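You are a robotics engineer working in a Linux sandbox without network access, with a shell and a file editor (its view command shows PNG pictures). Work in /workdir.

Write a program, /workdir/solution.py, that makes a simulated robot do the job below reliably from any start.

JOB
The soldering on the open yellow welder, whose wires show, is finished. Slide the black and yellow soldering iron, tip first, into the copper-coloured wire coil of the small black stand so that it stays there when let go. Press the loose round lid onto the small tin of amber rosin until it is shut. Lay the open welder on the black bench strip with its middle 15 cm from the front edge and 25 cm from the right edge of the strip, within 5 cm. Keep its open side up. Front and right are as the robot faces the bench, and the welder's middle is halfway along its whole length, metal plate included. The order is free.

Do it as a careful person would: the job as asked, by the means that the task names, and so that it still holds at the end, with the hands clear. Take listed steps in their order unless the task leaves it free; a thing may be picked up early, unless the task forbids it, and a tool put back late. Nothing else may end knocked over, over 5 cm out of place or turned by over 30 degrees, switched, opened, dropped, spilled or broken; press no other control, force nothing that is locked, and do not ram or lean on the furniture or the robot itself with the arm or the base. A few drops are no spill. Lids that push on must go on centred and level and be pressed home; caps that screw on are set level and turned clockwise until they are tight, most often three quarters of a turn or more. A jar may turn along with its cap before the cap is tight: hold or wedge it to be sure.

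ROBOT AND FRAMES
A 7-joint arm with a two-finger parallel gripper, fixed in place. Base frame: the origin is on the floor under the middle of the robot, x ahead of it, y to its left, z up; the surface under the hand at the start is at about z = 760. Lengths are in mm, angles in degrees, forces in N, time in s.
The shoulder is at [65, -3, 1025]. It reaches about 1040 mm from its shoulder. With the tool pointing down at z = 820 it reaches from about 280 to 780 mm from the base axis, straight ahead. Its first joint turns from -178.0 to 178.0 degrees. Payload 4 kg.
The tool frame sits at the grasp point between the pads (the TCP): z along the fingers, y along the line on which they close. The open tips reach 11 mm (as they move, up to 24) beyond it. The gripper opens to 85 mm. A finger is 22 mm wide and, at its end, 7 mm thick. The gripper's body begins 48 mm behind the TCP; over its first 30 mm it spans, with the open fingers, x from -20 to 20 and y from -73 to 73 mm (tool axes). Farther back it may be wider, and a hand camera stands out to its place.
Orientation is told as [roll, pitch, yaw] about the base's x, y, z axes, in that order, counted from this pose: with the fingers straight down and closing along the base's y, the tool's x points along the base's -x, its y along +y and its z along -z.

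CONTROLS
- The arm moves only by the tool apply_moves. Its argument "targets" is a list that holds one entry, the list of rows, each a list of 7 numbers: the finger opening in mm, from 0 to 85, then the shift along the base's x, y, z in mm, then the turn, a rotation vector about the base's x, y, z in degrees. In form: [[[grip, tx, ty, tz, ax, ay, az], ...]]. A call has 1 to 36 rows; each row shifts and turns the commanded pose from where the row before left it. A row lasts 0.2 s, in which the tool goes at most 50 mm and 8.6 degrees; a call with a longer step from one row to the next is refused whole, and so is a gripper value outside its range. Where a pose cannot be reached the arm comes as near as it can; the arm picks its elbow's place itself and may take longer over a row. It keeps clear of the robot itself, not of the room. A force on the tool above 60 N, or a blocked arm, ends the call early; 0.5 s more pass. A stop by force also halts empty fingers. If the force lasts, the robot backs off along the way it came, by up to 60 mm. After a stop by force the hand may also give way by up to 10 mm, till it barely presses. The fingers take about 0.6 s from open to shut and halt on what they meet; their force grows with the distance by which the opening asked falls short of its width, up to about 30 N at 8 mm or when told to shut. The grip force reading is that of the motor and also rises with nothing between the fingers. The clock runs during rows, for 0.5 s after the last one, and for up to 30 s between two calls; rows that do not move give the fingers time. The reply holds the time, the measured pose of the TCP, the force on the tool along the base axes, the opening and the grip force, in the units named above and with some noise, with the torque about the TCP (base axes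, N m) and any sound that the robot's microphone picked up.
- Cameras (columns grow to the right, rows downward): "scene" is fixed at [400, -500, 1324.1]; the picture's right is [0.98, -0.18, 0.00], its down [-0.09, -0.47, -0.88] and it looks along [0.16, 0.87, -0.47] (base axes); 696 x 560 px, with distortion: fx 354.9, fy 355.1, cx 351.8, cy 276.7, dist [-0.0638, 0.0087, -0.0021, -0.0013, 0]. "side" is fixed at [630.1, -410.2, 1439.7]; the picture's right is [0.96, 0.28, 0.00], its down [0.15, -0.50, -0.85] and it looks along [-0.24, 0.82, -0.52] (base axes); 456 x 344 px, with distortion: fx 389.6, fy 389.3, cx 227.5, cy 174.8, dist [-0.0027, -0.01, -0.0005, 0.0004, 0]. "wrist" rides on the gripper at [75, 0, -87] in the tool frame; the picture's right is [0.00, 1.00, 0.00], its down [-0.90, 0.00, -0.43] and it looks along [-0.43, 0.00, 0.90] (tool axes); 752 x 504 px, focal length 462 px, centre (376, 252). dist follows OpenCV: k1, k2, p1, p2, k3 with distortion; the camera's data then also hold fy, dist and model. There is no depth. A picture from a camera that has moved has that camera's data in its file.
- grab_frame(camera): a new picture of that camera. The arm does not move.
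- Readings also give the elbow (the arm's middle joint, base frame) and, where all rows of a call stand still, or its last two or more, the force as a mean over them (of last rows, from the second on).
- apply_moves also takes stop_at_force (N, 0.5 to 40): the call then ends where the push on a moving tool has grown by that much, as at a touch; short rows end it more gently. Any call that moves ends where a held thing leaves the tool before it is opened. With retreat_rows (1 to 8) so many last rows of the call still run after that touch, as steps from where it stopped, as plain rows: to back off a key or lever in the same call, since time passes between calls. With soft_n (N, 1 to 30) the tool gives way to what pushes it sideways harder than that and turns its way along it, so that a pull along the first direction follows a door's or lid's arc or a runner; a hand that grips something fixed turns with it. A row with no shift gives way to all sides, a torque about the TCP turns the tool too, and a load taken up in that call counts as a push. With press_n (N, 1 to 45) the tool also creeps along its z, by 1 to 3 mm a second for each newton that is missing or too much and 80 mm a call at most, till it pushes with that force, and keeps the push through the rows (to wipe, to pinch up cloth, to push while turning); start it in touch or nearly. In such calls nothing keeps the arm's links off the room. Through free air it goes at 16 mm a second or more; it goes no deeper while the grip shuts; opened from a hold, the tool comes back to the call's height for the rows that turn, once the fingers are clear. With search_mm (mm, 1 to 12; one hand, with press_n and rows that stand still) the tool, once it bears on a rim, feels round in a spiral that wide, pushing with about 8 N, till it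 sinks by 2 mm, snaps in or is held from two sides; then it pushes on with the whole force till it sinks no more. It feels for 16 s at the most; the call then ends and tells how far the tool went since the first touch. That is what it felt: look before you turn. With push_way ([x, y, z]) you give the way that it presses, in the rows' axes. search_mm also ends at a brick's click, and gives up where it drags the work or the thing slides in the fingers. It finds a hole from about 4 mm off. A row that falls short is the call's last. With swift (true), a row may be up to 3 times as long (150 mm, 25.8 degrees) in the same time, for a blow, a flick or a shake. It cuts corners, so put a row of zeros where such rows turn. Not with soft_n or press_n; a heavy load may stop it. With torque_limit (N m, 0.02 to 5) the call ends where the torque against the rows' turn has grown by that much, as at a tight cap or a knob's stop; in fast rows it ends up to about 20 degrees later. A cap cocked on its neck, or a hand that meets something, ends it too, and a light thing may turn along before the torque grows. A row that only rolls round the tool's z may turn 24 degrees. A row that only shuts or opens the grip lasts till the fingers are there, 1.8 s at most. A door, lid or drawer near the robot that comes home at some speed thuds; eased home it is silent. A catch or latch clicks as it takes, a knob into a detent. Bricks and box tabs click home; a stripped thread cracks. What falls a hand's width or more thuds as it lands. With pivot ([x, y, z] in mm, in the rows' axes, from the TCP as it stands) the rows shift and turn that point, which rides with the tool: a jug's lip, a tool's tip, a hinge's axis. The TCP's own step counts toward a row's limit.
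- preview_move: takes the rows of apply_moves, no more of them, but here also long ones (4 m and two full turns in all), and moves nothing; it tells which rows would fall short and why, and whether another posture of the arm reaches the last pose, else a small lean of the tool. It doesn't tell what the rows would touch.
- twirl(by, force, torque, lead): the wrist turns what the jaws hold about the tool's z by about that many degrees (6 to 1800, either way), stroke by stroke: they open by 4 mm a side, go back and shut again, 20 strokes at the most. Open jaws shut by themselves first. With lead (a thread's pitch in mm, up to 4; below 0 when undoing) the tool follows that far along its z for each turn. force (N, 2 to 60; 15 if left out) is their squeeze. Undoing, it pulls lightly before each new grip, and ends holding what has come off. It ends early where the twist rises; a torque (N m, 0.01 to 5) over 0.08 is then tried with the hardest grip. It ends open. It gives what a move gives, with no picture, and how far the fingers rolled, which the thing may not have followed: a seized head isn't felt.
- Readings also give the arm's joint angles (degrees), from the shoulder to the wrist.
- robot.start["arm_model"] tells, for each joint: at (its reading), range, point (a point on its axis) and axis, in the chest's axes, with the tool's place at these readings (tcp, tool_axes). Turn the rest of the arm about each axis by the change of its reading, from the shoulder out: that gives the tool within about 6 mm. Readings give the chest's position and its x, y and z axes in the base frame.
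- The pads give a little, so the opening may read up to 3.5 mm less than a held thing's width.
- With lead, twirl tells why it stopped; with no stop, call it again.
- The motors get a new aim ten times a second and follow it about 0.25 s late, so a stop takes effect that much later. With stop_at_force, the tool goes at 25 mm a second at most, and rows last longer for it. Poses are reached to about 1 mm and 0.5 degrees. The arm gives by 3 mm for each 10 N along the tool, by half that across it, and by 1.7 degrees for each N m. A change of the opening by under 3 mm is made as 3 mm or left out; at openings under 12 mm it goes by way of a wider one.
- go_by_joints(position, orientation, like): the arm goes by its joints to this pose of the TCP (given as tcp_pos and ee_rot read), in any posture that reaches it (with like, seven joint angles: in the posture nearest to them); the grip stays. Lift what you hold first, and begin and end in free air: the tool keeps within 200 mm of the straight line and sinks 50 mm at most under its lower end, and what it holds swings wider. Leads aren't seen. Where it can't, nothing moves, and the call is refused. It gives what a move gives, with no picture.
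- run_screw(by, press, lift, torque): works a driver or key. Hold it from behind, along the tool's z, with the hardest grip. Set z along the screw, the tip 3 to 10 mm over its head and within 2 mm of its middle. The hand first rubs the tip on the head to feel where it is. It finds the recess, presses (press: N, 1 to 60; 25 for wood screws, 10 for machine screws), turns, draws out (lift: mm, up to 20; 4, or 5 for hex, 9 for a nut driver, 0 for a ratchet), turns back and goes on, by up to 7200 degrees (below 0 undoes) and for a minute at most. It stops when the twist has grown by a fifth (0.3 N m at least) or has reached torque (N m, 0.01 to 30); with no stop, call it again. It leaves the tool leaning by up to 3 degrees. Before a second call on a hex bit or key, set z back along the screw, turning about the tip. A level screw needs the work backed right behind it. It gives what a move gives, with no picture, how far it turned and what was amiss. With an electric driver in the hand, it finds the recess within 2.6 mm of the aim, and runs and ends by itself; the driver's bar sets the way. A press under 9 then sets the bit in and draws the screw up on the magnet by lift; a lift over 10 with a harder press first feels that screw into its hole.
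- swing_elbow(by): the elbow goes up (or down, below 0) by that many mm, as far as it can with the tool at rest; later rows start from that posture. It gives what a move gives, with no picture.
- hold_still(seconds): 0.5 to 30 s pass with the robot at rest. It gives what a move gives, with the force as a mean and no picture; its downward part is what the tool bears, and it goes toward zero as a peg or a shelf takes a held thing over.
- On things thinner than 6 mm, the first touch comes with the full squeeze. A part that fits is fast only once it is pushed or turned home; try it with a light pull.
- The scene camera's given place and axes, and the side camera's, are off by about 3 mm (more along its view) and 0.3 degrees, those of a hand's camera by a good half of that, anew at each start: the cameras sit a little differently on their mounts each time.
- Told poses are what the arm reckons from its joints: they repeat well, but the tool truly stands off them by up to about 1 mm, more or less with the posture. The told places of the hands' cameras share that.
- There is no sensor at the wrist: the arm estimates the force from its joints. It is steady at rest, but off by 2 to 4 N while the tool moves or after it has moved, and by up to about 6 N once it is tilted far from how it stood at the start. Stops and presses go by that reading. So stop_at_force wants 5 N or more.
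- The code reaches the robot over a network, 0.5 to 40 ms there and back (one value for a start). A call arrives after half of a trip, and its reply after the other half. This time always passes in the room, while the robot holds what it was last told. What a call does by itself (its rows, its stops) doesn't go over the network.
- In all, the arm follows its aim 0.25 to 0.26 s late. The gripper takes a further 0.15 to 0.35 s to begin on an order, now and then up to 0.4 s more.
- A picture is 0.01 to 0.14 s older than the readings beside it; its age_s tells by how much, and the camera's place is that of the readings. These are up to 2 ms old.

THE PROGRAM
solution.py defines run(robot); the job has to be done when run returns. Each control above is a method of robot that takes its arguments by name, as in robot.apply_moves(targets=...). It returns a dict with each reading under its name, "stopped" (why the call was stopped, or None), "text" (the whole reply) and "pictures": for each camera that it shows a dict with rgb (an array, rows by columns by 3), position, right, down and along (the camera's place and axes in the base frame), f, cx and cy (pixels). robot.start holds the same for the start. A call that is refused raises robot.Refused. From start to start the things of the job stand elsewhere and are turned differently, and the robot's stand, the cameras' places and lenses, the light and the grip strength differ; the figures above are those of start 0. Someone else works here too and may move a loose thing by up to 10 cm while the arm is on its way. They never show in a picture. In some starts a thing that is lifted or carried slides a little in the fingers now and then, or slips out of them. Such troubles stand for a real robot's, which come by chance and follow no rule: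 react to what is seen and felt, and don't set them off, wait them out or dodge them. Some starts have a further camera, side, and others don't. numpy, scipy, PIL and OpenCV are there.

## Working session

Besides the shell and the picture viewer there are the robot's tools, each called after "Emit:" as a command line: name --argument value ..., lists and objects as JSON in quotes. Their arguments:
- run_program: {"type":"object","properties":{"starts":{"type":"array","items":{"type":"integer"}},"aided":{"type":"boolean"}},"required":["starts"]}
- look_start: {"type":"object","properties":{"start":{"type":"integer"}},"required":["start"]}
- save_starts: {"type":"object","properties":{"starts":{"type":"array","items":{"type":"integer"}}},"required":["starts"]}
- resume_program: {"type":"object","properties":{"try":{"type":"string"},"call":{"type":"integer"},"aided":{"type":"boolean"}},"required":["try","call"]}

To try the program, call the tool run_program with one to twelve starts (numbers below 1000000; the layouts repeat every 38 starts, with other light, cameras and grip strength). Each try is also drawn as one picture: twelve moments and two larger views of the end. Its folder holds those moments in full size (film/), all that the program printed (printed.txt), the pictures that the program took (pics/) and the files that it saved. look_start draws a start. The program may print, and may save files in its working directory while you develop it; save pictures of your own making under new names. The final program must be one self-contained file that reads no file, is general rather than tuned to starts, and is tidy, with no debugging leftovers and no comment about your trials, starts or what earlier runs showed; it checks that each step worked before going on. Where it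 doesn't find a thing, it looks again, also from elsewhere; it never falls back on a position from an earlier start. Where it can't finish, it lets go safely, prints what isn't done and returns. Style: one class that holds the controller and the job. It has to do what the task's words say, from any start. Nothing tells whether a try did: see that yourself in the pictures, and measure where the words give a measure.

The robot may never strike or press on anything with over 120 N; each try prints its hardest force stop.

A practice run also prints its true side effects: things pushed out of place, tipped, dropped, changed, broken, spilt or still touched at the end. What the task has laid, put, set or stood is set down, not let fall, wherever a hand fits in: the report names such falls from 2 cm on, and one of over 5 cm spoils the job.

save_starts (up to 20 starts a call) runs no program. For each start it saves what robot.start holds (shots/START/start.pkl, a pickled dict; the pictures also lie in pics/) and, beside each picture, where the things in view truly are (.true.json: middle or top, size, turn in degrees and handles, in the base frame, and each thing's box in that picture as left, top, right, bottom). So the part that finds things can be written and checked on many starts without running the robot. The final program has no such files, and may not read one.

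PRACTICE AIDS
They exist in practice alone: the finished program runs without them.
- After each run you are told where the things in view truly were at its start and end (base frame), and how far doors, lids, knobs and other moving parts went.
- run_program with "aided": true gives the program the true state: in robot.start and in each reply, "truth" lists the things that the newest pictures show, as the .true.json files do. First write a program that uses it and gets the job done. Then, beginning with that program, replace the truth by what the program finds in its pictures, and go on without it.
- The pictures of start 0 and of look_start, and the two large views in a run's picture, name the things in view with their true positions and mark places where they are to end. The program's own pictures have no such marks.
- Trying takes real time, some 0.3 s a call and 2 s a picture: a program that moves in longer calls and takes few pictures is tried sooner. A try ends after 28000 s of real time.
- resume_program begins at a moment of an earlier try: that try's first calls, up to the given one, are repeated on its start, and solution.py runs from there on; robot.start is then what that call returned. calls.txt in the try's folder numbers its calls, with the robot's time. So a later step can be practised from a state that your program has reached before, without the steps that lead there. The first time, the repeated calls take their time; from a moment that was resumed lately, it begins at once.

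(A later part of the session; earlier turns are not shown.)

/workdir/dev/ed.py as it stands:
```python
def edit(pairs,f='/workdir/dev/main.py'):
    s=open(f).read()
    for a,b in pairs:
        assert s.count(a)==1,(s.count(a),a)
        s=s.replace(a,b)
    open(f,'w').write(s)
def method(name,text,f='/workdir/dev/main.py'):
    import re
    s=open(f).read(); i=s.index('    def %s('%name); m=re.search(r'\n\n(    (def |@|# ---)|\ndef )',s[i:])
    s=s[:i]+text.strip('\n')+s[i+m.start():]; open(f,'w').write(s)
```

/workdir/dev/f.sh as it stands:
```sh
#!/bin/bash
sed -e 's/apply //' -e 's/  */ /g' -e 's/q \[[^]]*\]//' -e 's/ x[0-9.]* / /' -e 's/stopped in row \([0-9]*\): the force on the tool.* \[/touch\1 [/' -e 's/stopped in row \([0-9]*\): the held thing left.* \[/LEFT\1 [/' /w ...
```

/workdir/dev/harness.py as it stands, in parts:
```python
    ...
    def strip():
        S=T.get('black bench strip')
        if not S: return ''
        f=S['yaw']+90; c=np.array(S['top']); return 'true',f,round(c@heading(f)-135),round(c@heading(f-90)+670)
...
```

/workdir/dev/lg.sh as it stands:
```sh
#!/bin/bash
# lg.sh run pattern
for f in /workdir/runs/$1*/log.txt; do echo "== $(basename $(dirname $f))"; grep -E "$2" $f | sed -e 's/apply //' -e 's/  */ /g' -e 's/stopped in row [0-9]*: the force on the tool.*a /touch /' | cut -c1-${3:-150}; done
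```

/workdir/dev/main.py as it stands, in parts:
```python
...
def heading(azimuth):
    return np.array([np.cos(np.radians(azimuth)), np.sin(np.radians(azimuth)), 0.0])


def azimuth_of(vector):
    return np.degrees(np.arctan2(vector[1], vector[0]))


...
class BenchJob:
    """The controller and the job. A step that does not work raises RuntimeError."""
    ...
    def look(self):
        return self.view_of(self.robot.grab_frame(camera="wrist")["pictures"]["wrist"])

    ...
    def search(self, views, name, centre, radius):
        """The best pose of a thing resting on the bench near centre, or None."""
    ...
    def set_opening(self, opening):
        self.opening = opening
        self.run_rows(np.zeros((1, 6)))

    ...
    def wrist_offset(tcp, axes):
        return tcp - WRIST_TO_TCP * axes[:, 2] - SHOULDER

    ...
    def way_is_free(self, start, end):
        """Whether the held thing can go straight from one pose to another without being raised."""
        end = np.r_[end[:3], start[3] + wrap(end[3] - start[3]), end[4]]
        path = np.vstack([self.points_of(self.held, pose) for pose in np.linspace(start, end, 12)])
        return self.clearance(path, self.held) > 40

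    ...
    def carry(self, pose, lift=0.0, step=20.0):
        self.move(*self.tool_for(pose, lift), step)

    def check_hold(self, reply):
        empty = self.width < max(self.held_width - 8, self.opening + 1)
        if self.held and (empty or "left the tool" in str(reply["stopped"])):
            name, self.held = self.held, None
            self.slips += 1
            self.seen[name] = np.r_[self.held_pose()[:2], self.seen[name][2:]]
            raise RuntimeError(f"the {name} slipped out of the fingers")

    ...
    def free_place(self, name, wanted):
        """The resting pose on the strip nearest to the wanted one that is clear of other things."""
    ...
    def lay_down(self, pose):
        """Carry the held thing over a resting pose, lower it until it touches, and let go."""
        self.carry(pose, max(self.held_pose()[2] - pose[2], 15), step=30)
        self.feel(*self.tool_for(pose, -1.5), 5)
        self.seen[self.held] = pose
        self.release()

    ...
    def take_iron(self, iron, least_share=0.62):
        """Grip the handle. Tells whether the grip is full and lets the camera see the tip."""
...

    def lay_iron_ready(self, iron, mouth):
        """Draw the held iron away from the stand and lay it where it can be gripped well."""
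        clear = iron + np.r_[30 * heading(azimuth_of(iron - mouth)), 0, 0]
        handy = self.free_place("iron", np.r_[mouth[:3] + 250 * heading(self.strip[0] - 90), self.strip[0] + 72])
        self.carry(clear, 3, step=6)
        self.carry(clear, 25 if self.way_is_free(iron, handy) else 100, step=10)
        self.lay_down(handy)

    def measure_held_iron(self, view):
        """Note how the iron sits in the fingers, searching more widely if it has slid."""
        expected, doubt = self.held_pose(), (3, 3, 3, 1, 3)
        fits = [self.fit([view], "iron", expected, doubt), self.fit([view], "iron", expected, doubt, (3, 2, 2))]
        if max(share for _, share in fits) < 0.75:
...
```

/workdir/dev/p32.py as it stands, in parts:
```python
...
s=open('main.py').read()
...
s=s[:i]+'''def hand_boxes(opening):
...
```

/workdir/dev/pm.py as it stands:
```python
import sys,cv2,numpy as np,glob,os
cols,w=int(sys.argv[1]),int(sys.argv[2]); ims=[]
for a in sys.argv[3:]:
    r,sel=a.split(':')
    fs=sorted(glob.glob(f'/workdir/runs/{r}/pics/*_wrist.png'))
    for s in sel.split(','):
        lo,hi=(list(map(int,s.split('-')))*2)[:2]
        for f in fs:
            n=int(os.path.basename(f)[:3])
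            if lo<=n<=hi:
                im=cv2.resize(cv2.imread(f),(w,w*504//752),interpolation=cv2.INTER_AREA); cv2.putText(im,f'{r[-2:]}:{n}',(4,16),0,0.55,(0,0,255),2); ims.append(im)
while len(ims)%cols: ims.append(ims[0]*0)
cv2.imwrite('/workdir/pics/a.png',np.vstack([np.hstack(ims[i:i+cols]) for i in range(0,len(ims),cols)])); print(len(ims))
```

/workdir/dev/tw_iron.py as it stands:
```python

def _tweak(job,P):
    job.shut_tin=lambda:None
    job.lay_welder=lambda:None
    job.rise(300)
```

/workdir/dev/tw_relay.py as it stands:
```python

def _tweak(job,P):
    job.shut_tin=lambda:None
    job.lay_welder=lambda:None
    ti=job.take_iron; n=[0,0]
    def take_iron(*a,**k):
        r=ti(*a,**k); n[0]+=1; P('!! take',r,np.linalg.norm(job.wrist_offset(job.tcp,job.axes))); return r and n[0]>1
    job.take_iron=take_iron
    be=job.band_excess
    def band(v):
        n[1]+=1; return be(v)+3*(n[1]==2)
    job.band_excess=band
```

```bash
cd /workdir/dev; ./lg.sh 038_start84 'lay_down|fit iron|moved sold' 130 | sed 's/x[0-9.]* //; s/F \[[^]]*\]//; s/q \[.*//' | head -20; ./lg.sh 038_start80 'lay_down|fit iron|moved sold' 130 | sed 's/x[0-9.]* //; s/F \[[^]]*\]//; s/q \[.*//' | head -12; grep -A3 "held thing left" ../runs/022_start39/log.txt | cut -c1-140
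```

```text
== 038_start84
 fit iron [533.7 288.3 772.7 144. 1.5] 1.00 err [ 0.1 -0.5 -0.2 0. -0.5]
 fit iron [534.3 288.5 773.2 144.1 1.7] 0.94 err [ 0.7 -0.3 0.3 0.1 -0.3]
29 45.3 lay_down/carry/move [558.6 270.6 797.3]  w 20.4 
30 46.9 lay_down/feel/move [563.8 265.7 782.4]  w 20.4 
31 49.0 lay_down/release/set_opening [563.8 265.7 782.4]  w 48.8 
32 50.6 lay_down/release/move [563.7 265.8 835.7]  w 48.8 
 fit iron [533.2 287.7 772.5 144.8 1.4] 1.00 err [-0.4 -0.2 -0.4 -0.2 -0.6]
 fit iron [533.3 288.1 773.5 144.8 1.8] 0.92 err [-0.3 0.2 0.6 -0.2 -0.2]
50 80.7 lay_down/carry/move [541.6 275.4 810.8]  w 20.4 
51 82.7 lay_down/feel/move [541.5 275.8 787. ]  w 20.4 
!! moved soldering iron [522.0, 314.0, 773.0] 27.0 -> [519.0, 311.0, 773.0] 49.0 92
52 84.4 lay_down/release/set_opening [541.5 275.8 787. ]  w 48.8 
53 86.0 lay_down/release/move [541.3 275.4 840.5]  w 48.8 
 fit iron [521.5 311.1 772.6 138.6 1.4] 0.99 err [-0. -0.6 -0.4 -0.4 -0.6]
 fit iron [521.3 311.8 772.1 138.7 2.1] 0.98 err [-0.2 0.1 -0.8 -0.3 0.1]
 fit iron [522. 311.6 803.5 138.7 1.3] 0.89 err [ 0.5 -0.1 0.5 -0.3 -0.7]
 fit iron [522. 311.6 803.5 138.7 1.3] 0.87 err [ 0.5 -0.1 0.5 -0.3 -0.7]
 fit iron [264.6 478.6 933.3 43.5 -33.5] 0.78 err [ 0.9 -0.4 0.2 6.5 -0.5]
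 fit iron [264.6 478.6 933.3 43.5 -33.5] 0.78 err [ 0.9 -0.4 0.2 6.5 -0.5]
== 038_start80
 fit iron [ 530.4 -121.8 772.6 99.2 1.7] 0.99 err [-0.9 2.2 -0.3 0.2 -0.3]
 fit iron [ 531. -122.6 773.3 99.3 2. ] 0.94 err [-0.3 1.4 0.3 0.3 -0. ]
30 51.6 lay_down/carry/move [ 527.4 -134.5 807.5]  w 20.5 
31 53.5 lay_down/feel/move [ 527.9 -134.3 783.2]  w 20.5 
!! moved soldering iron [541.0, -99.0, 773.0] -18.0 -> [537.0, -98.0, 773.0] 3.0 92
32 55.7 lay_down/release/set_opening [ 528. -134.5 783.3]  w 48.5 
33 57.2 lay_down/release/move [ 528. -134.4 836.9]  w 48.5 
 fit iron [538.1 -97.7 772.4 93.2 1.4] 0.99 err [-1.1 2.3 -0.6 -0.8 -0.6]
 fit iron [538.3 -98.4 773.1 93.3 2. ] 0.93 err [-0.9 1.6 0.2 -0.7 0. ]
 fit iron [537.9 -98.5 801.8 93.3 1.9] 0.72 err [-1.2 1.5 -0.1 -0.7 -0.1]
 fit iron [537.9 -98.5 801.8 93.3 1.9] 0.72 err [-1.2 1.5 -0.1 -0.7 -0.1]
60 81.7 x1.3 apply shut_tin/put_lid_on/move [ 92.2 614.3 806.8] F [1.5 0.1 1. ] w 53.6 q [ 82  55 -11  65  10  61  -6] !! stopped in row 5: 
!! moved rosin tin lid [87.0, 645.0, 773.0] -60.0 -> [87.0, 648.0, 764.0] -102.0 0
61 83.0 x1.2 apply let_go/rise/move [ 92.1 614.1 860.5] F [-0.1 -0.3 -0.6] w 0.0 q [ 82  51 -12  62  10  67  -6]
62 84.5 x0.7 apply look_at/look_from/set_opening [ 92.1 614.1 860.4] F [ 0.  -0.2 -0.6] w 85.1 q [ 82  51 -12  62  10  67  -6]
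```

```bash
cd /workdir/dev; cat > p43.py <<'E'
from ed import *
method('lay_iron_ready','''    def lay_iron_ready(self, iron, mouth):
        """Lay the held iron where it can be gripped well, first drawing it away from the stand."""
        back = self.strip[0]
        handy = self.free_place("iron", np.r_[mouth[:3] + 235 * heading(back - 90) - 60 * heading(back), back + 95])
        if self.way_is_free(iron, handy):
            self.carry(iron, 25, step=8)
        else:
            clear = iron + np.r_[30 * heading(azimuth_of(iron - mouth)), 0, 0]
            self.carry(clear, 3, step=6)
            self.carry(clear, 100, step=10)
        self.lay_down(handy)
''')
edit([('''            raise RuntimeError(f"the {name} slipped out of the fingers")''','''            self.set_opening(self.held_width + 12)
            raise RuntimeError(f"the {name} slipped out of the fingers")''')])
E
PYTHONPATH=. python p43.py; cat main.py harness.py tw_relay.py > ../solution.py; grep -n "def check_hold" -A10 main.py
```

```text
683:    def check_hold(self, reply):
684-        empty = self.width < max(self.held_width - 8, self.opening + 1)
685-        if self.held and (empty or "left the tool" in str(reply["stopped"])):
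686-            name, self.held = self.held, None
687-            self.slips += 1
688-            self.seen[name] = np.r_[self.held_pose()[:2], self.seen[name][2:]]
689-            self.set_opening(self.held_width + 12)
690-            raise RuntimeError(f"the {name} slipped out of the fingers")
691-
692-    def release(self):
693-        self.held = None
```

Emit:
run_program --starts '[84,86,88]' --aided true

```text
start 84: the program ran to its end; ended at 180 s after 115 calls; force stops 0; side effects: none; picture: runs/039_start84/film.png
truly, at the start (base frame, mm): soldering iron middle [532.0, 290.0, 773.0], turned 54.0 degrees; iron stand coil top [389.0, 530.0, 795.0], turned -136.0 degrees; rosin tin middle [186.0, 680.0, 770.0], turned -143.0 degrees; open welder middle [717.0, 330.0, 786.0], turned -34.0 degrees; black bench strip top [258.0, 527.0, 760.0], turned -45.0 degrees; iron stand middle [367.0, 509.0, 804.0], turned -45.0 degrees; short screw middle [555.0, 478.0, 762.0], turned -25.0 degrees
truly, at the end (base frame, mm): soldering iron middle [335.0, 479.0, 840.0], turned -49.0 degrees; iron stand coil top [389.0, 530.0, 795.0], turned -136.0 degrees; rosin tin middle [186.0, 680.0, 770.0], turned -143.0 degrees; open welder middle [717.0, 330.0, 786.0], turned -34.0 degrees; black bench strip top [258.0, 527.0, 760.0], turned -45.0 degrees; iron stand middle [367.0, 509.0, 804.0], turned -45.0 degrees; rosin tin lid middle [127.0, 580.0, 764.0], turned -45.0 degrees; heater plate middle [393.0, 664.0, 771.0], turned -47.0 degrees; iron cord middle [648.0, 592.0, 1055.0]; short screw middle [555.0, 478.0, 762.0], turned -25.0 degrees; long-nose pliers middle [587.0, 564.0, 766.0], turned 10.0 degrees; pliers handle middle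 [558.0, 587.0, 766.0], turned to 0.0 degrees (shut 0.0, open 28.0); heater plate middle [454.0, 700.0, 771.0], turned -45.0 degrees
truly, parts that move: pliers handle turns from 0 (shut) to 28 (open) degrees: 0 at the start, 0 to 0 on the way, 0 at the end
Setback: the iron had to be laid down for a better grip.
Setback: the iron slipped out of the fingers.
Setback: the iron had to be laid down for a better grip.
Done: the tin is shut, the iron is in its stand and the welder is in its place.
t 180.0 calls 115 pics 28 cpu 11

start 86: the program ran to its end; ended at 118 s after 82 calls; force stops 0; side effects: none; picture: runs/039_start86/film.png
truly, at the start (base frame, mm): soldering iron middle [461.0, 361.0, 773.0], turned 54.0 degrees; iron stand coil top [318.0, 601.0, 795.0], turned -136.0 degrees; rosin tin middle [203.0, 616.0, 770.0], turned 128.0 degrees; open welder middle [646.0, 401.0, 786.0], turned -34.0 degrees; black bench strip top [187.0, 598.0, 760.0], turned -45.0 degrees
truly, at the end (base frame, mm): soldering iron middle [266.0, 550.0, 840.0], turned -51.0 degrees; iron stand coil top [320.0, 601.0, 795.0], turned -136.0 degrees; rosin tin middle [203.0, 616.0, 770.0], turned 128.0 degrees; open welder middle [646.0, 401.0, 786.0], turned -34.0 degrees; black bench strip top [187.0, 598.0, 760.0], turned -45.0 degrees; iron stand middle [298.0, 581.0, 804.0], turned -45.0 degrees; rosin tin lid middle [56.0, 651.0, 764.0], turned -45.0 degrees; heater plate middle [322.0, 735.0, 771.0], turned -47.0 degrees; iron cord middle [577.0, 663.0, 1054.0]; short screw middle [484.0, 548.0, 762.0], turned -25.0 degrees; long-nose pliers middle [516.0, 635.0, 766.0], turned 10.0 degrees; pliers handle middle [488.0, 657.0, 766.0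], turned to 0.0 degrees (shut 0.0, open 28.0); heater plate middle [384.0, 771.0, 771.0], turned -45.0 degrees
truly, parts that move: pliers handle turns from 0 (shut) to 28 (open) degrees: 0 at the start, 0 to 0 on the way, 0 at the end
Setback: the iron had to be laid down for a better grip.
Done: the tin is shut, the iron is in its stand and the welder is in its place.
t 118.1 calls 82 pics 24 cpu 12

start 88: the program ran to its end; ended at 122 s after 79 calls; force stops 0; side effects: none; picture: runs/039_start88/film.png
truly, at the start (base frame, mm): soldering iron middle [462.0, 219.0, 773.0], turned 54.0 degrees; iron stand coil top [318.0, 459.0, 795.0], turned -136.0 degrees; rosin tin middle [340.0, 330.0, 770.0], turned -132.0 degrees; open welder middle [646.0, 259.0, 786.0], turned -34.0 degrees; black bench strip top [187.0, 456.0, 760.0], turned -45.0 degrees; stripped cord end middle [690.0, 171.0, 763.0], turned 162.0 degrees; short screw middle [484.0, 407.0, 762.0], turned -25.0 degrees; iron cord middle [714.0, 467.0, 1037.0]
truly, at the end (base frame, mm): soldering iron middle [265.0, 408.0, 840.0], turned -51.0 degrees; iron stand coil top [318.0, 460.0, 795.0], turned -136.0 degrees; rosin tin middle [340.0, 330.0, 770.0], turned -132.0 degrees; open welder middle [646.0, 259.0, 786.0], turned -34.0 degrees; black bench strip top [187.0, 456.0, 760.0], turned -45.0 degrees; iron stand middle [297.0, 439.0, 804.0], turned -45.0 degrees; rosin tin lid middle [56.0, 509.0, 764.0], turned -45.0 degrees; heater plate middle [322.0, 593.0, 771.0], turned -47.0 degrees; iron cord middle [578.0, 521.0, 1054.0]; short screw middle [484.0, 407.0, 762.0], turned -25.0 degrees; long-nose pliers middle [516.0, 493.0, 766.0], turned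 10.0 degrees; pliers handle middle [488.0, 516.0, 766.0], turned to 0.0 degrees (shut 0.0, open 28.0); heater plate middle [384.0, 629.0, 771.0], turned -45.0 degrees
truly, parts that move: pliers handle turns from 0 (shut) to 28 (open) degrees: 0 at the start, 0 to 0 on the way, 0 at the end
Setback: the iron had to be laid down for a better grip.
Done: the tin is shut, the iron is in its stand and the welder is in its place.
t 122.3 calls 79 pics 22 cpu 9
```

```bash
cd /workdir/dev; ./lg.sh 039 '!! take|FAIL' 110 | tr '\n' ' '; grep -v 'self.last_score' main.py > ../solution.py; cp ../solution.py sol_v2.py; python -c "
import ast;s=open('/workdir/solution.py').read();ast.parse(s);print(max(map(len,s.splitlines())),len(s.splitlines()))"
```

```text
== 039_start84 !! take True 724.9640626092964 !! take True 713.8957565761312 !! take False 638.9350762598488 !! take True 704.8690128655588 == 039_start86 !! take True 671.3051003913401 !! take True 660.4645593105732 == 039_start88 !! take True 647.1369545571253 !! take True 667.67741701537 117 1088
```

Emit:
run_program --starts '[92,93,94,95,96,97,98,99,100,101,102,103]'

```text
start 92: the program ran to its end; ended at 249 s after 181 calls; force stops 0; side effects: none; picture: runs/040_start92/film.png
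truly, at the start (base frame, mm): soldering iron middle [462.0, 290.0, 773.0], turned 54.0 degrees; iron stand coil top [318.0, 530.0, 795.0], turned -136.0 degrees; rosin tin middle [247.0, 370.0, 770.0], turned -82.0 degrees; open welder middle [646.0, 330.0, 786.0], turned -34.0 degrees; black bench strip top [187.0, 527.0, 760.0], turned -45.0 degrees; iron stand middle [297.0, 509.0, 804.0], turned -45.0 degrees; rosin tin lid middle [57.0, 580.0, 764.0], turned -45.0 degrees; short screw middle [484.0, 477.0, 762.0], turned -25.0 degrees; heater plate middle [322.0, 664.0, 771.0], turned -47.0 degrees; long-nose pliers middle [516.0, 564.0, 766.0], turned 10.0 degrees; pliers handle middle [488.0, 587.0, 766.0], turned to 0.0 degrees (shut 0.0, open 28.0); heater plate middle [384.0, 700.0, 771.0], turned -45.0 degrees; short screw middle [585.0, 502.0, 762.0], turned -49.0 degrees
truly, at the end (base frame, mm): soldering iron middle [265.0, 478.0, 840.0], turned -48.0 degrees; iron stand coil top [318.0, 530.0, 795.0], turned -136.0 degrees; rosin tin middle [256.0, 386.0, 770.0], turned -82.0 degrees; open welder middle [505.0, 218.0, 786.0], turned -34.0 degrees; black bench strip top [187.0, 527.0, 760.0], turned -45.0 degrees; stripped cord end middle [690.0, 241.0, 763.0], turned 162.0 degrees; rosin tin lid middle [256.0, 386.0, 779.0], turned -67.0 degrees; cord tail middle [745.0, 232.0, 766.0]; solder wire middle [661.0, 431.0, 761.0], turned -45.0 degrees; strain relief middle [800.0, 227.0, 768.0], turned -6.0 degrees; iron stand middle [297.0, 509.0, 804.0], turned -45.0 degrees; long-nose pliers middle [516.0, 564.0, 766.0], turned 10.0 degrees; long bolt middle [834.0, 258.0, 763.0], turned 64.0 degrees; iron cord middle [579.0, 594.0, 1057.0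]; long bolt middle [786.0, 403.0, 763.0], turned -154.0 degrees
truly, parts that move: pliers handle turns from 0 (shut) to 28 (open) degrees: 0 at the start, 0 to 0 on the way, 0 at the end
Setback: the lid does not go over the rim.
Done: the tin is shut, the iron is in its stand and the welder is in its place.

start 93: the program ran to its end; ended at 534 s after 293 calls; force stops 0; side effects: none; picture: runs/040_start93/film.png
truly, at the start (base frame, mm): soldering iron middle [497.0, 255.0, 773.0], turned 54.0 degrees; iron stand coil top [354.0, 495.0, 795.0], turned -136.0 degrees; rosin tin middle [189.0, 663.0, 770.0], turned 43.0 degrees; open welder middle [681.0, 294.0, 786.0], turned -34.0 degrees; black bench strip top [223.0, 492.0, 760.0], turned -45.0 degrees; rosin tin lid middle [92.0, 545.0, 764.0], turned -45.0 degrees; iron stand middle [332.0, 474.0, 804.0], turned -45.0 degrees; heater plate middle [358.0, 629.0, 771.0], turned -47.0 degrees
truly, at the end (base frame, mm): soldering iron middle [405.0, 304.0, 773.0], turned 20.0 degrees; iron stand coil top [354.0, 495.0, 795.0], turned -136.0 degrees; rosin tin middle [189.0, 668.0, 770.0], turned 43.0 degrees; open welder middle [536.0, 186.0, 786.0], turned -14.0 degrees; black bench strip top [223.0, 492.0, 760.0], turned -45.0 degrees; stripped cord end middle [726.0, 206.0, 763.0], turned 162.0 degrees; cord tail middle [781.0, 197.0, 766.0]; solder wire middle [696.0, 396.0, 761.0], turned -45.0 degrees; strain relief middle [835.0, 192.0, 768.0], turned -6.0 degrees; iron stand middle [332.0, 474.0, 804.0], turned -45.0 degrees; long-nose pliers middle [552.0, 529.0, 766.0], turned 10.0 degrees; iron cord middle [691.0, 511.0, 1041.0]; long bolt middle [869.0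, 223.0, 763.0], turned 64.0 degrees; long bolt middle [821.0, 368.0, 763.0], turned -154.0 degrees
truly, parts that move: pliers handle turns from 0 (shut) to 28 (open) degrees: 0 at the start, 0 to 0 on the way, -0 at the end
Setback: the iron slipped out of the fingers.
Setback: the iron slipped out of the fingers.
Setback: a pose was out of reach.
Setback: a pose was out of reach.
Setback: a pose was out of reach.
Setback: a pose was out of reach.
Setback: a pose was out of reach.
Setback: a pose was out of reach.
Setback: a pose was out of reach.
Setback: a pose was out of reach.
Setback: a pose was out of reach.
Setback: a pose was out of reach.
Setback: a pose was out of reach.
Setback: a pose was out of reach.
Setback: a pose was out of reach.
Setback: a pose was out of reach.
Setback: a pose was out of reach.
Not done: the soldering iron is not in its stand.

start 94: the program ran to its end; ended at 175 s after 122 calls; force stops 0; side effects: none; picture: runs/040_start94/film.png
truly, at the start (base frame, mm): soldering iron middle [391.0, 290.0, 773.0], turned 54.0 degrees; iron stand coil top [248.0, 530.0, 795.0], turned -136.0 degrees; rosin tin middle [148.0, 607.0, 770.0], turned -84.0 degrees; open welder middle [575.0, 330.0, 786.0], turned -34.0 degrees; black bench strip top [117.0, 527.0, 760.0], turned -45.0 degrees; iron cord middle [643.0, 538.0, 1037.0]; stripped cord end middle [620.0, 241.0, 763.0], turned 162.0 degrees; cord tail middle [675.0, 232.0, 766.0]; solder wire middle [590.0, 431.0, 761.0], turned -45.0 degrees; short screw middle [414.0, 477.0, 762.0], turned -25.0 degrees; housing screw middle [543.0, 476.0, 762.0], turned 85.0 degrees; housing screw middle [532.0, 492.0, 762.0], turned 42.0 degrees; short screw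 middle [514.0, 502.0, 762.0], turned -49.0 degrees; strain relief middle [729.0, 227.0, 768.0], turned -6.0 degrees; short screw middle [579.0, 482.0, 762.0], turned -28.0 degrees; driver cord middle [858.0, 424.0, 1031.0]
truly, at the end (base frame, mm): soldering iron middle [194.0, 479.0, 840.0], turned -50.0 degrees; iron stand coil top [248.0, 530.0, 795.0], turned -136.0 degrees; rosin tin middle [148.0, 611.0, 770.0], turned -86.0 degrees; open welder middle [432.0, 220.0, 786.0], turned -34.0 degrees; black bench strip top [117.0, 527.0, 760.0], turned -45.0 degrees; stripped cord end middle [620.0, 241.0, 763.0], turned 162.0 degrees; cord tail middle [675.0, 232.0, 766.0]; strain relief middle [729.0, 227.0, 768.0], turned -6.0 degrees; iron stand middle [227.0, 509.0, 804.0], turned -45.0 degrees; long-nose pliers middle [446.0, 564.0, 766.0], turned 10.0 degrees; long bolt middle [763.0, 258.0, 763.0], turned 64.0 degrees; iron cord middle [505.0, 593.0, 1055.0]; long bolt middle [715.0, 403.0, 763.0], turned -154.0 degrees
truly, parts that move: pliers handle turns from 0 (shut) to 28 (open) degrees: 0 at the start, 0 to 0 on the way, 0 at the end
Done: the tin is shut, the iron is in its stand and the welder is in its place.

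start 95: the program ran to its end; ended at 172 s after 123 calls; force stops 0; side effects: none; picture: runs/040_start95/film.png
truly, at the start (base frame, mm): soldering iron middle [497.0, 255.0, 773.0], turned 54.0 degrees; iron stand coil top [354.0, 495.0, 795.0], turned -136.0 degrees; rosin tin middle [289.0, 567.0, 770.0], turned -30.0 degrees; open welder middle [681.0, 294.0, 786.0], turned -34.0 degrees; black bench strip top [223.0, 492.0, 760.0], turned -45.0 degrees; stripped cord end middle [726.0, 206.0, 763.0], turned 162.0 degrees; short screw middle [520.0, 442.0, 762.0], turned -25.0 degrees; cord tail middle [781.0, 197.0, 766.0]
truly, at the end (base frame, mm): soldering iron middle [300.0, 443.0, 840.0], turned -51.0 degrees; iron stand coil top [353.0, 495.0, 795.0], turned -136.0 degrees; rosin tin middle [292.0, 574.0, 770.0], turned -31.0 degrees; open welder middle [537.0, 184.0, 786.0], turned -34.0 degrees; black bench strip top [223.0, 492.0, 760.0], turned -45.0 degrees; stripped cord end middle [726.0, 206.0, 763.0], turned 162.0 degrees; cord tail middle [781.0, 197.0, 766.0]; solder wire middle [696.0, 396.0, 761.0], turned -45.0 degrees; strain relief middle [835.0, 192.0, 768.0], turned -6.0 degrees; iron stand middle [332.0, 474.0, 804.0], turned -45.0 degrees; long-nose pliers middle [552.0, 529.0, 766.0], turned 10.0 degrees; iron cord middle [611.0, 557.0, 1054.0]; long bolt middle [869.0, 223.0, 763.0], turned 64.0 degrees; long bolt middle [821.0, 368.0, 763.0], turned -154.0 degrees
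truly, parts that move: pliers handle turns from 0 (shut) to 28 (open) degrees: 0 at the start, 0 to 0 on the way, 0 at the end
Done: the tin is shut, the iron is in its stand and the welder is in its place.

start 96: the program ran to its end; ended at 176 s after 123 calls; force stops 0; side effects: none; picture: runs/040_start96/film.png
truly, at the start (base frame, mm): soldering iron middle [462.0, 290.0, 773.0], turned 54.0 degrees; iron stand coil top [318.0, 530.0, 795.0], turned -136.0 degrees; rosin tin middle [297.0, 392.0, 770.0], turned -54.0 degrees; open welder middle [646.0, 330.0, 786.0], turned -34.0 degrees; black bench strip top [187.0, 527.0, 760.0], turned -45.0 degrees; stripped cord end middle [690.0, 242.0, 763.0], turned 162.0 degrees; cord tail middle [745.0, 233.0, 766.0]; insulation offcut middle [702.0, 279.0, 761.0], turned -33.0 degrees; strain relief middle [800.0, 227.0, 768.0], turned -6.0 degrees; long bolt middle [854.0, 219.0, 763.0], turned -85.0 degrees; driver bit middle [891.0, 167.0, 778.0], turned to -0.0 degrees (shut 0.0, open 360.0)
truly, at the end (base frame, mm): soldering iron middle [265.0, 479.0, 840.0], turned -50.0 degrees; iron stand coil top [318.0, 531.0, 795.0], turned -136.0 degrees; rosin tin middle [300.0, 397.0, 770.0], turned -53.0 degrees; open welder middle [502.0, 220.0, 786.0], turned -34.0 degrees; black bench strip top [187.0, 527.0, 760.0], turned -45.0 degrees; rosin tin lid middle [300.0, 397.0, 779.0], turned -76.0 degrees; cord tail middle [745.0, 233.0, 766.0]; solder wire middle [660.0, 431.0, 761.0], turned -45.0 degrees; strain relief middle [800.0, 227.0, 768.0], turned -6.0 degrees; iron stand middle [297.0, 510.0, 804.0], turned -45.0 degrees; long-nose pliers middle [516.0, 564.0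, 766.0], turned 10.0 degrees; long bolt middle [834.0, 259.0, 763.0], turned 64.0 degrees; iron cord middle [576.0, 594.0, 1054.0]
truly, parts that move: driver bit turns from 0 (shut) to 360 (open) degrees: -0 at the start, -0 to -0 on the way, -0 at the end; pliers handle turns from 0 (shut) to 28 (open) degrees: 0 at the start, 0 to 0 on the way, 0 at the end
Done: the tin is shut, the iron is in its stand and the welder is in its place.

start 97: the program ran to its end; ended at 170 s after 123 calls; force stops 0; side effects: none; picture: runs/040_start97/film.png
truly, at the start (base frame, mm): soldering iron middle [462.0, 219.0, 773.0], turned 54.0 degrees; iron stand coil top [318.0, 459.0, 795.0], turned -136.0 degrees; rosin tin middle [148.0, 375.0, 770.0], turned 4.0 degrees; open welder middle [646.0, 259.0, 786.0], turned -34.0 degrees; black bench strip top [187.0, 456.0, 760.0], turned -45.0 degrees; rosin tin lid middle [56.0, 509.0, 764.0], turned -45.0 degrees; iron stand middle [297.0, 439.0, 804.0], turned -45.0 degrees; heater plate middle [322.0, 593.0, 771.0], turned -47.0 degrees
truly, at the end (base frame, mm): soldering iron middle [265.0, 408.0, 840.0], turned -50.0 degrees; iron stand coil top [318.0, 460.0, 795.0], turned -136.0 degrees; rosin tin middle [148.0, 380.0, 770.0], turned 4.0 degrees; open welder middle [508.0, 144.0, 786.0], turned -34.0 degrees; black bench strip top [187.0, 456.0, 760.0], turned -45.0 degrees; stripped cord end middle [690.0, 171.0, 763.0], turned 162.0 degrees; cord tail middle [745.0, 162.0, 766.0]; strain relief middle [800.0, 157.0, 768.0], turned -6.0 degrees; iron stand middle [297.0, 439.0, 804.0], turned -45.0 degrees; long-nose pliers middle [516.0, 493.0, 766.0], turned 10.0 degrees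; long bolt middle [834.0, 188.0, 763.0], turned 64.0 degrees; iron cord middle [576.0, 522.0, 1055.0]; rosin tin lid middle [148.0, 380.0, 779.0], turned -58.0 degrees; long bolt middle [786.0, 333.0, 763.0], turned -154.0 degrees; long bolt middle [842.0, 220.0, 763.0], turned -122.0 degrees; long bolt middle [854.0, 149.0, 763.0], turned -85.0 degrees
truly, parts that move: pliers handle turns from 0 (shut) to 28 (open) degrees: 0 at the start, 0 to 0 on the way, 0 at the end
Done: the tin is shut, the iron is in its stand and the welder is in its place.

start 98: the program ran to its end; ended at 172 s after 122 calls; force stops 0; side effects: none; picture: runs/040_start98/film.png
truly, at the start (base frame, mm): soldering iron middle [426.0, 254.0, 773.0], turned 54.0 degrees; iron stand coil top [283.0, 495.0, 795.0], turned -136.0 degrees; rosin tin middle [123.0, 390.0, 770.0], turned 6.0 degrees; open welder middle [611.0, 294.0, 786.0], turned -34.0 degrees; black bench strip top [152.0, 491.0, 760.0], turned -45.0 degrees; rosin tin lid middle [21.0, 544.0, 764.0], turned -45.0 degrees; iron stand middle [261.0, 474.0, 804.0], turned -45.0 degrees; heater plate middle [287.0, 629.0, 771.0], turned -47.0 degrees; heater plate middle [348.0, 665.0, 771.0], turned -45.0 degrees; short screw middle [449.0, 442.0, 762.0], turned -25.0 degrees; long-nose pliers middle [481.0, 529.0, 766.0], turned 10.0 degrees; pliers handle middle [452.0, 551.0, 766.0], turned to 0.0 degrees (shut 0.0, open 28.0)
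truly, at the end (base frame, mm): soldering iron middle [229.0, 443.0, 840.0], turned -50.0 degrees; iron stand coil top [283.0, 495.0, 795.0], turned -136.0 degrees; rosin tin middle [123.0, 396.0, 770.0], turned 7.0 degrees; open welder middle [467.0, 186.0, 786.0], turned -34.0 degrees; black bench strip top [152.0, 491.0, 760.0], turned -45.0 degrees; stripped cord end middle [655.0, 206.0, 763.0], turned 162.0 degrees; cord tail middle [710.0, 197.0, 766.0]; strain relief middle [765.0, 192.0, 768.0], turned -6.0 degrees; iron stand middle [261.0, 474.0, 804.0], turned -45.0 degrees; long-nose pliers middle [481.0, 529.0, 766.0], turned 10.0 degrees; rosin tin lid middle [123.0, 396.0, 779.0], turned -58.0 degrees; long bolt middle [799.0, 223.0, 763.0], turned 64.0 degrees; iron cord middle [540.0, 558.0, 1054.0]; long bolt middle [751.0, 368.0, 763.0], turned -154.0 degrees
truly, parts that move: pliers handle turns from 0 (shut) to 28 (open) degrees: 0 at the start, 0 to 0 on the way, 0 at the end
Done: the tin is shut, the iron is in its stand and the welder is in its place.

start 99: the program ran to its end; ended at 172 s after 123 calls; force stops 0; side effects: none; picture: runs/040_start99/film.png
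truly, at the start (base frame, mm): soldering iron middle [462.0, 290.0, 773.0], turned 54.0 degrees; iron stand coil top [318.0, 530.0, 795.0], turned -136.0 degrees; rosin tin middle [149.0, 475.0, 770.0], turned -139.0 degrees; open welder middle [646.0, 330.0, 786.0], turned -34.0 degrees; black bench strip top [187.0, 527.0, 760.0], turned -45.0 degrees; stripped cord end middle [690.0, 242.0, 763.0], turned 162.0 degrees; cord tail middle [745.0, 233.0, 766.0]
truly, at the end (base frame, mm): soldering iron middle [265.0, 479.0, 840.0], turned -49.0 degrees; iron stand coil top [318.0, 530.0, 795.0], turned -136.0 degrees; rosin tin middle [149.0, 481.0, 770.0], turned -138.0 degrees; open welder middle [506.0, 221.0, 786.0], turned -33.0 degrees; black bench strip top [187.0, 527.0, 760.0], turned -45.0 degrees; cord tail middle [745.0, 233.0, 766.0]; strain relief middle [800.0, 227.0, 768.0], turned -6.0 degrees; iron stand middle [297.0, 509.0, 804.0], turned -45.0 degrees; long-nose pliers middle [516.0, 564.0, 766.0], turned 10.0 degrees; iron cord middle [578.0, 592.0, 1058.0]
truly, parts that move: pliers handle turns from 0 (shut) to 28 (open) degrees: 0 at the start, 0 to 0 on the way, 0 at the end
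Done: the tin is shut, the iron is in its stand and the welder is in its place.

start 100: the program ran to its end; ended at 244 s after 177 calls; force stops 0; side effects: none; picture: runs/040_start100/film.png
truly, at the start (base frame, mm): soldering iron middle [426.0, 254.0, 773.0], turned 54.0 degrees; iron stand coil top [283.0, 495.0, 795.0], turned -136.0 degrees; rosin tin middle [293.0, 385.0, 770.0], turned -41.0 degrees; open welder middle [611.0, 294.0, 786.0], turned -34.0 degrees; black bench strip top [152.0, 491.0, 760.0], turned -45.0 degrees; stripped cord end middle [655.0, 206.0, 763.0], turned 162.0 degrees; cord tail middle [710.0, 197.0, 766.0]; strain relief middle [765.0, 192.0, 768.0], turned -6.0 degrees
truly, at the end (base frame, mm): soldering iron middle [230.0, 444.0, 840.0], turned -50.0 degrees; iron stand coil top [283.0, 495.0, 795.0], turned -136.0 degrees; rosin tin middle [293.0, 391.0, 770.0], turned -40.0 degrees; open welder middle [467.0, 186.0, 786.0], turned -34.0 degrees; black bench strip top [152.0, 491.0, 760.0], turned -45.0 degrees; rosin tin lid middle [293.0, 391.0, 779.0], turned -40.0 degrees; cord tail middle [710.0, 197.0, 766.0]; strain relief middle [765.0, 192.0, 768.0], turned -6.0 degrees; iron stand middle [261.0, 474.0, 804.0], turned -45.0 degrees; long-nose pliers middle [481.0, 529.0, 766.0], turned 10.0 degrees; iron cord middle [541.0, 558.0, 1054.0]
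truly, parts that move: pliers handle turns from 0 (shut) to 28 (open) degrees: 0 at the start, 0 to 0 on the way, 0 at the end
Setback: the lid slipped out of the fingers.
Setback: the lid has slid in the fingers.
Done: the tin is shut, the iron is in its stand and the welder is in its place.

start 101: the program ran to its end; ended at 180 s after 122 calls; force stops 0; side effects: none; picture: runs/040_start101/film.png
truly, at the start (base frame, mm): soldering iron middle [481.0, -172.0, 773.0], turned 9.0 degrees; iron stand coil top [550.0, 99.0, 795.0], turned 179.0 degrees; rosin tin middle [349.0, 418.0, 770.0], turned -154.0 degrees; open welder middle [640.0, -274.0, 786.0], turned -79.0 degrees; black bench strip top [455.0, 190.0, 760.0], turned -90.0 degrees; rosin tin lid middle [400.0, 320.0, 764.0], turned -90.0 degrees; iron stand middle [520.0, 100.0, 804.0], turned -90.0 degrees; heater plate middle [647.0, 191.0, 771.0], turned -92.0 degrees; heater plate middle [716.0, 174.0, 771.0], turned -90.0 degrees; heater plate middle [784.0, 215.0, 771.0], turned -88.0 degrees; short screw middle [635.0, 510.0, 762.0], turned 20.0 degrees; housing cover middle [767.0, 378.0, 773.0], turned -82.0 degrees; pliers handle middle [710.0, 20.0, 766.0], turned to 0.0 degrees (shut 0.0, open 28.0); long-nose pliers middle [714.0, -16.0, 766.0], turned -35.0 degrees; short screw middle [630.0, -55.0, 762.0], turned -70.0 degrees; short screw middle [815.0, 335.0, 762.0], turned -15.0 degrees
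truly, at the end (base frame, mm): soldering iron middle [476.0, 101.0, 840.0], turned -95.0 degrees; iron stand coil top [550.0, 100.0, 795.0], turned 179.0 degrees; rosin tin middle [353.0, 423.0, 770.0], turned -155.0 degrees; open welder middle [462.0, -252.0, 786.0], turned -79.0 degrees; black bench strip top [455.0, 190.0, 760.0], turned -90.0 degrees; stripped cord end middle [609.0, -367.0, 763.0], turned 117.0 degrees; cord tail middle [641.0, -413.0, 766.0]; strain relief middle [676.0, -455.0, 768.0], turned -51.0 degrees; iron stand middle [520.0, 100.0, 804.0], turned -90.0 degrees; long-nose pliers middle [714.0, -16.0, 766.0], turned -35.0 degrees; long bolt middle [723.0, -457.0, 763.0], turned 19.0 degrees; iron cord middle [776.0, -38.0, 1054.0]; long bolt middle [791.0, -321.0, 763.0], turned 161.0 degrees
truly, parts that move: pliers handle turns from 0 (shut) to 28 (open) degrees: 0 at the start, 0 to 0 on the way, 0 at the end
Done: the tin is shut, the iron is in its stand and the welder is in its place.

start 102: the program ran to its end; ended at 187 s after 134 calls; force stops 0; side effects: none; picture: runs/040_start102/film.png
truly, at the start (base frame, mm): soldering iron middle [497.0, 325.0, 773.0], turned 54.0 degrees; iron stand coil top [354.0, 565.0, 795.0], turned -136.0 degrees; rosin tin middle [241.0, 441.0, 770.0], turned 109.0 degrees; open welder middle [681.0, 365.0, 786.0], turned -34.0 degrees; black bench strip top [223.0, 562.0, 760.0], turned -45.0 degrees; iron stand middle [332.0, 545.0, 804.0], turned -45.0 degrees; stripped cord end middle [726.0, 277.0, 763.0], turned 162.0 degrees
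truly, at the end (base frame, mm): soldering iron middle [300.0, 514.0, 840.0], turned -50.0 degrees; iron stand coil top [353.0, 566.0, 795.0], turned -136.0 degrees; rosin tin middle [243.0, 446.0, 770.0], turned 110.0 degrees; open welder middle [536.0, 257.0, 786.0], turned -34.0 degrees; black bench strip top [223.0, 562.0, 760.0], turned -45.0 degrees; stripped cord end middle [726.0, 277.0, 763.0], turned 162.0 degrees; cord tail middle [781.0, 268.0, 766.0]; rosin tin lid middle [243.0, 446.0, 779.0], turned -64.0 degrees; strain relief middle [835.0, 263.0, 768.0], turned -6.0 degrees; iron stand middle [332.0, 545.0, 804.0], turned -45.0 degrees; long-nose pliers middle [552.0, 600.0, 766.0], turned 10.0 degrees; long bolt middle [869.0, 294.0, 763.0], turned 64.0 degrees; iron cord middle [611.0, 628.0, 1055.0]; long bolt middle [821.0, 439.0, 763.0], turned -154.0 degrees
truly, parts that move: pliers handle turns from 0 (shut) to 28 (open) degrees: 0 at the start, 0 to 0 on the way, 0 at the end; driver socket switch turns from -12 (shut) to 12 (open) degrees: 12 at the start, 12 to 12 on the way, 12 at the end; iron socket switch turns from -12 (shut) to 12 (open) degrees: -12 at the start, -12 to -12 on the way, -12 at the end
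Done: the tin is shut, the iron is in its stand and the welder is in its place.

start 103: the program ran to its end; ended at 297 s after 196 calls; force stops 0; side effects: none; picture: runs/040_start103/film.png
truly, at the start (base frame, mm): soldering iron middle [531.0, -122.0, 773.0], turned 9.0 degrees; iron stand coil top [600.0, 149.0, 795.0], turned 179.0 degrees; rosin tin middle [571.0, 457.0, 770.0], turned 159.0 degrees; open welder middle [690.0, -224.0, 786.0], turned -79.0 degrees; black bench strip top [505.0, 240.0, 760.0], turned -90.0 degrees; iron stand middle [570.0, 150.0, 804.0], turned -90.0 degrees; rosin tin lid middle [450.0, 370.0, 764.0], turned -90.0 degrees; heater plate middle [698.0, 241.0, 771.0], turned -92.0 degrees; heater plate middle [766.0, 223.0, 771.0], turned -91.0 degrees; long-nose pliers middle [764.0, 33.0, 766.0], turned -35.0 degrees
truly, at the end (base frame, mm): soldering iron middle [526.0, 151.0, 840.0], turned -95.0 degrees; iron stand coil top [600.0, 150.0, 795.0], turned 179.0 degrees; rosin tin middle [574.0, 460.0, 770.0], turned 160.0 degrees; open welder middle [506.0, -208.0, 786.0], turned -86.0 degrees; black bench strip top [505.0, 240.0, 760.0], turned -90.0 degrees; stripped cord end middle [659.0, -318.0, 763.0], turned 117.0 degrees; cord tail middle [691.0, -363.0, 766.0]; strain relief middle [726.0, -405.0, 768.0], turned -51.0 degrees; iron stand middle [570.0, 150.0, 804.0], turned -90.0 degrees; long-nose pliers middle [764.0, 33.0, 766.0], turned -35.0 degrees; long bolt middle [772.0, -407.0, 763.0], turned 19.0 degrees; iron cord middle [826.0, 10.0, 1055.0]; long bolt middle [841.0, -271.0, 763.0], turned 161.0 degrees
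truly, parts that move: pliers handle turns from 0 (shut) to 28 (open) degrees: 0 at the start, 0 to 0 on the way, 0 at the end
Setback: the iron slipped out of the fingers.
Setback: the iron slipped out of the fingers.
Setback: the iron slipped out of the fingers.
Setback: the iron had to be laid down for a better grip.
Done: the tin is shut, the iron is in its stand and the welder is in its place.
```

```bash
cd /workdir/dev; cat main.py harness.py tw_iron.py > ../solution.py; cat >> ../solution.py <<'E'
    at=job.attempt; job.attempt=lambda s,t: at(s,1) or True
E
for s in 93 92; do paste <(ls ../runs/040_start$s/pics/*wrist.png | sed 's/.*pics.//; s/_wrist.png//' | tail -n +2) <(grep grab ../runs/040_start$s/calls.txt | cut -d' ' -f1) | head -34| tr '\t' ':' | tr '\n' ' '; echo; done; sed -n 100,135p ../runs/040_start93/calls.txt | tr '\n' ';'; python pm.py 5 300 040_start93:88-135 040_start92:36-100
```

```text
004:3 007:6 011:9 014:12 018:15 022:18 025:21 029:24 033:28 038:32 043:36 049:41 056:47 060:50 074:61 077:64 081:67 085:70 090:74 102:84 105:87 110:91 114:95 123:102 126:105 129:108 139:116 142:119 152:127 155:130 165:138 168:141 178:149 181:152 
004:3 007:6 011:9 014:12 018:15 022:18 025:21 029:24 033:28 038:32 043:36 053:44 063:52 072:60 079:65 092:76 095:79 099:82 103:86 108:90 113:94 119:99 126:105 129:108 142:119 145:122 148:125 152:128 156:132 161:136 164:139 167:141 169:143 172:146 
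100 149.4 s go_by_joints;101 150.1 s apply_moves;102 150.1 s grab_frame;103 152.6 s go_by_joints;104 153.3 s apply_moves;105 153.4 s grab_frame;106 155.2 s go_by_joints;107 155.9 s apply_moves;108 155.9 s grab_frame;109 156.1 s preview_move;110 161.8 s apply_moves;111 163.3 s apply_moves;112 164.7 s apply_moves;113 165.8 s apply_moves;114 175.0 s go_by_joints;115 175.8 s apply_moves;116 175.8 s grab_frame;117 178.5 s go_by_joints;118 179.2 s apply_moves;119 179.2 s grab_frame;120 179.5 s preview_move;121 184.5 s apply_moves;122 185.2 s apply_moves;123 186.3 s apply_moves;124 187.4 s apply_moves;125 196.1 s go_by_joints;126 196.8 s apply_moves;127 196.8 s grab_frame;128 199.5 s go_by_joints;129 200.2 s apply_moves;130 200.3 s grab_frame;131 200.5 s preview_move;132 205.7 s apply_moves;133 206.4 s apply_moves;134 207.8 s apply_moves;135 208.9 s apply_moves;20
```

View /workdir/pics/a.png

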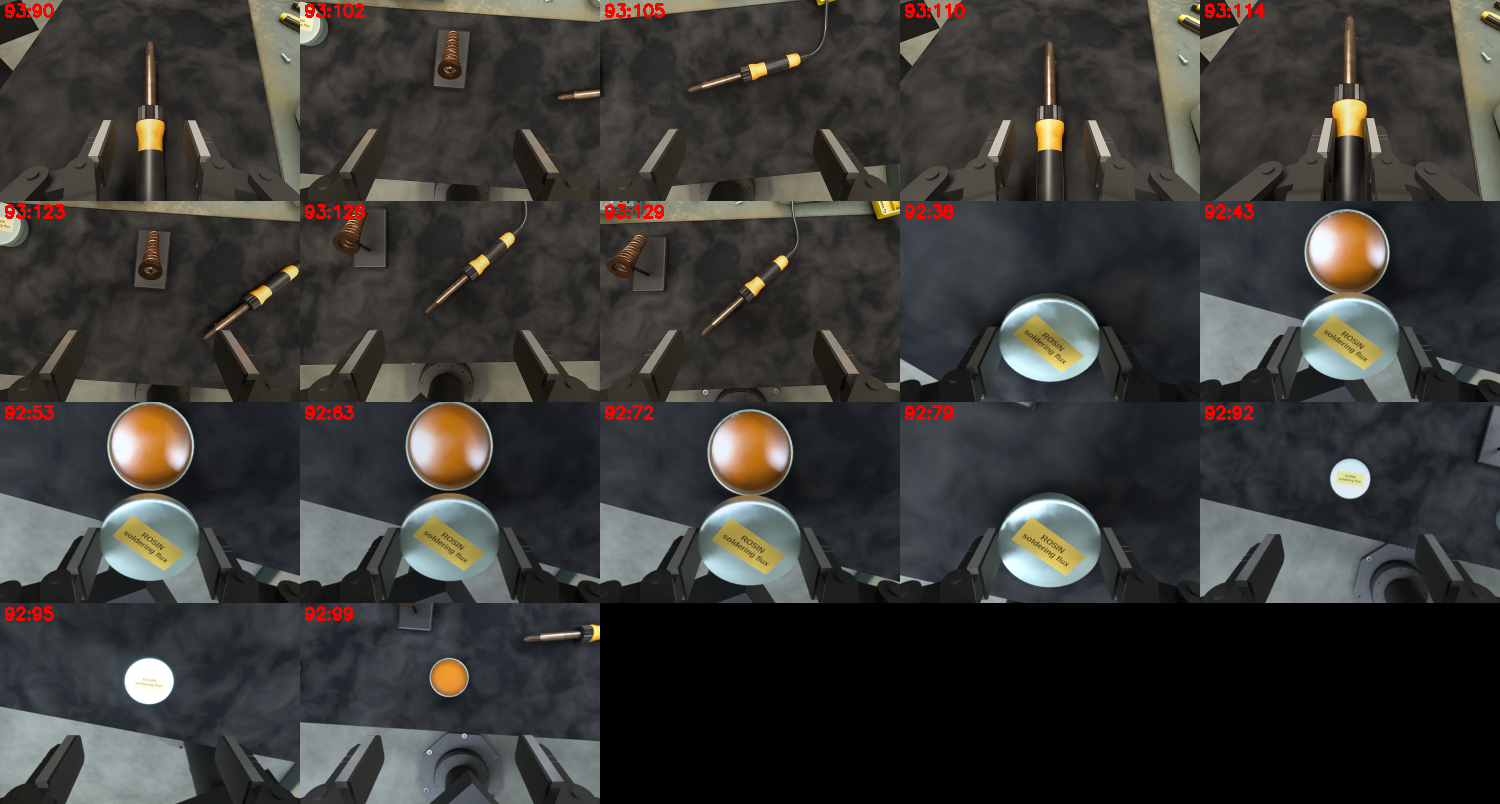

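```bash
cd /workdir/dev; cat > x_reach.py <<'E'

def run(robot):
    np.set_printoptions(suppress=True,precision=1)
    class R:
        start=robot.hold_still(seconds=0.5); Refused=robot.Refused
        def __getattr__(s,k):
            def call(**kw):
                o=getattr(robot,k)(**kw)
                if k!='grab_frame': print(k,{a:str(b)[:330] for a,b in o.items() if a in('tcp_pos','joint angles','stopped','ee_rot') or a.startswith(('out','would'))} if k!='preview_move' else o['text'][:600])
                return o
            return call
    job=BenchJob(R()); print(R.start['joint angles'])
    v=job.look(); iron=job.search([v],'iron',np.array([420,350,773.]),200); print(iron)
    try: job.take_iron(iron)
    except RuntimeError as e: print(e,job.aim[0],np.linalg.norm(job.wrist_offset(*job.aim)))
E
cat main.py x_reach.py > ../solution.py
```

```text
(no output)
```

Emit:
resume_program --try "040_start93" --call 108

```text
start 93: the program ran to its end; ended at 164 s after 5 calls; force stops 0; side effects: none; picture: runs/041_start93/film.png
truly, at the start (base frame, mm): soldering iron middle [497.0, 255.0, 773.0], turned 54.0 degrees; iron stand coil top [354.0, 495.0, 795.0], turned -136.0 degrees; rosin tin middle [189.0, 663.0, 770.0], turned 43.0 degrees; open welder middle [681.0, 294.0, 786.0], turned -34.0 degrees; black bench strip top [223.0, 492.0, 760.0], turned -45.0 degrees; rosin tin lid middle [92.0, 545.0, 764.0], turned -45.0 degrees; iron stand middle [332.0, 474.0, 804.0], turned -45.0 degrees; heater plate middle [358.0, 629.0, 771.0], turned -47.0 degrees
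truly, at the end (base frame, mm): soldering iron middle [410.0, 317.0, 773.0], turned 86.0 degrees; iron stand coil top [354.0, 495.0, 795.0], turned -136.0 degrees; rosin tin middle [189.0, 668.0, 770.0], turned 43.0 degrees; open welder middle [681.0, 294.0, 786.0], turned -34.0 degrees; black bench strip top [223.0, 492.0, 760.0], turned -45.0 degrees; iron stand middle [332.0, 474.0, 804.0], turned -45.0 degrees; long-nose pliers middle [552.0, 529.0, 766.0], turned 10.0 degrees; pliers handle middle [523.0, 551.0, 766.0], turned to 0.0 degrees (shut 0.0, open 28.0); solder wire middle [696.0, 396.0, 761.0], turned -45.0 degrees; heater plate middle [358.0, 629.0, 771.0], turned -47.0 degrees; heater plate middle [419.0, 665.0, 771.0], turned -45.0 degrees; cord tail middle [781.0, 197.0, 766.0]; long bolt middle [821.0, 368.0, 763.0], turned -154.0 degrees; red lead middle [712.0, 588.0, 761.0], turned -42.0 degrees; iron cord middle [725.0, 556.0, 1029.0]; long bolt middle [837.0, 349.0, 763.0], turned -104.0 degrees
truly, parts that move: pliers handle turns from 0 (shut) to 28 (open) degrees: 0 at the start, 0 to 0 on the way, 0 at the end
[6.6, 4.7, -35.3, 132.2, 7.5, 11.9, -5.1]
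[410.9 317.4 773.  176.4   1.6]
preview_move every row is in reach
apply_moves {'stopped': 'None', 'tcp_pos': '[447.5, 314.7, 885.6]', 'ee_rot': '[2.0, 54.4, -3.6]', 'joint angles': '[13.2, 78.4, -52.0, 34.0, 10.6, 117.4, 128.7]'}
apply_moves {'stopped': 'None', 'tcp_pos': '[447.4, 314.8, 873.9]', 'ee_rot': '[1.3, 54.7, -3.6]', 'joint angles': '[13.8, 79.6, -51.6, 33.3, 11.1, 117.5, 129.5]', 'out of reach, approached as far as the arm can': 'row 1 (row 1: joint 6 at its end (1 is at the shoulder); short by 12.0 mm and 2.0 degrees)'}
a pose was out of reach [448.1 315.  817.5] 711.1384340695095
```

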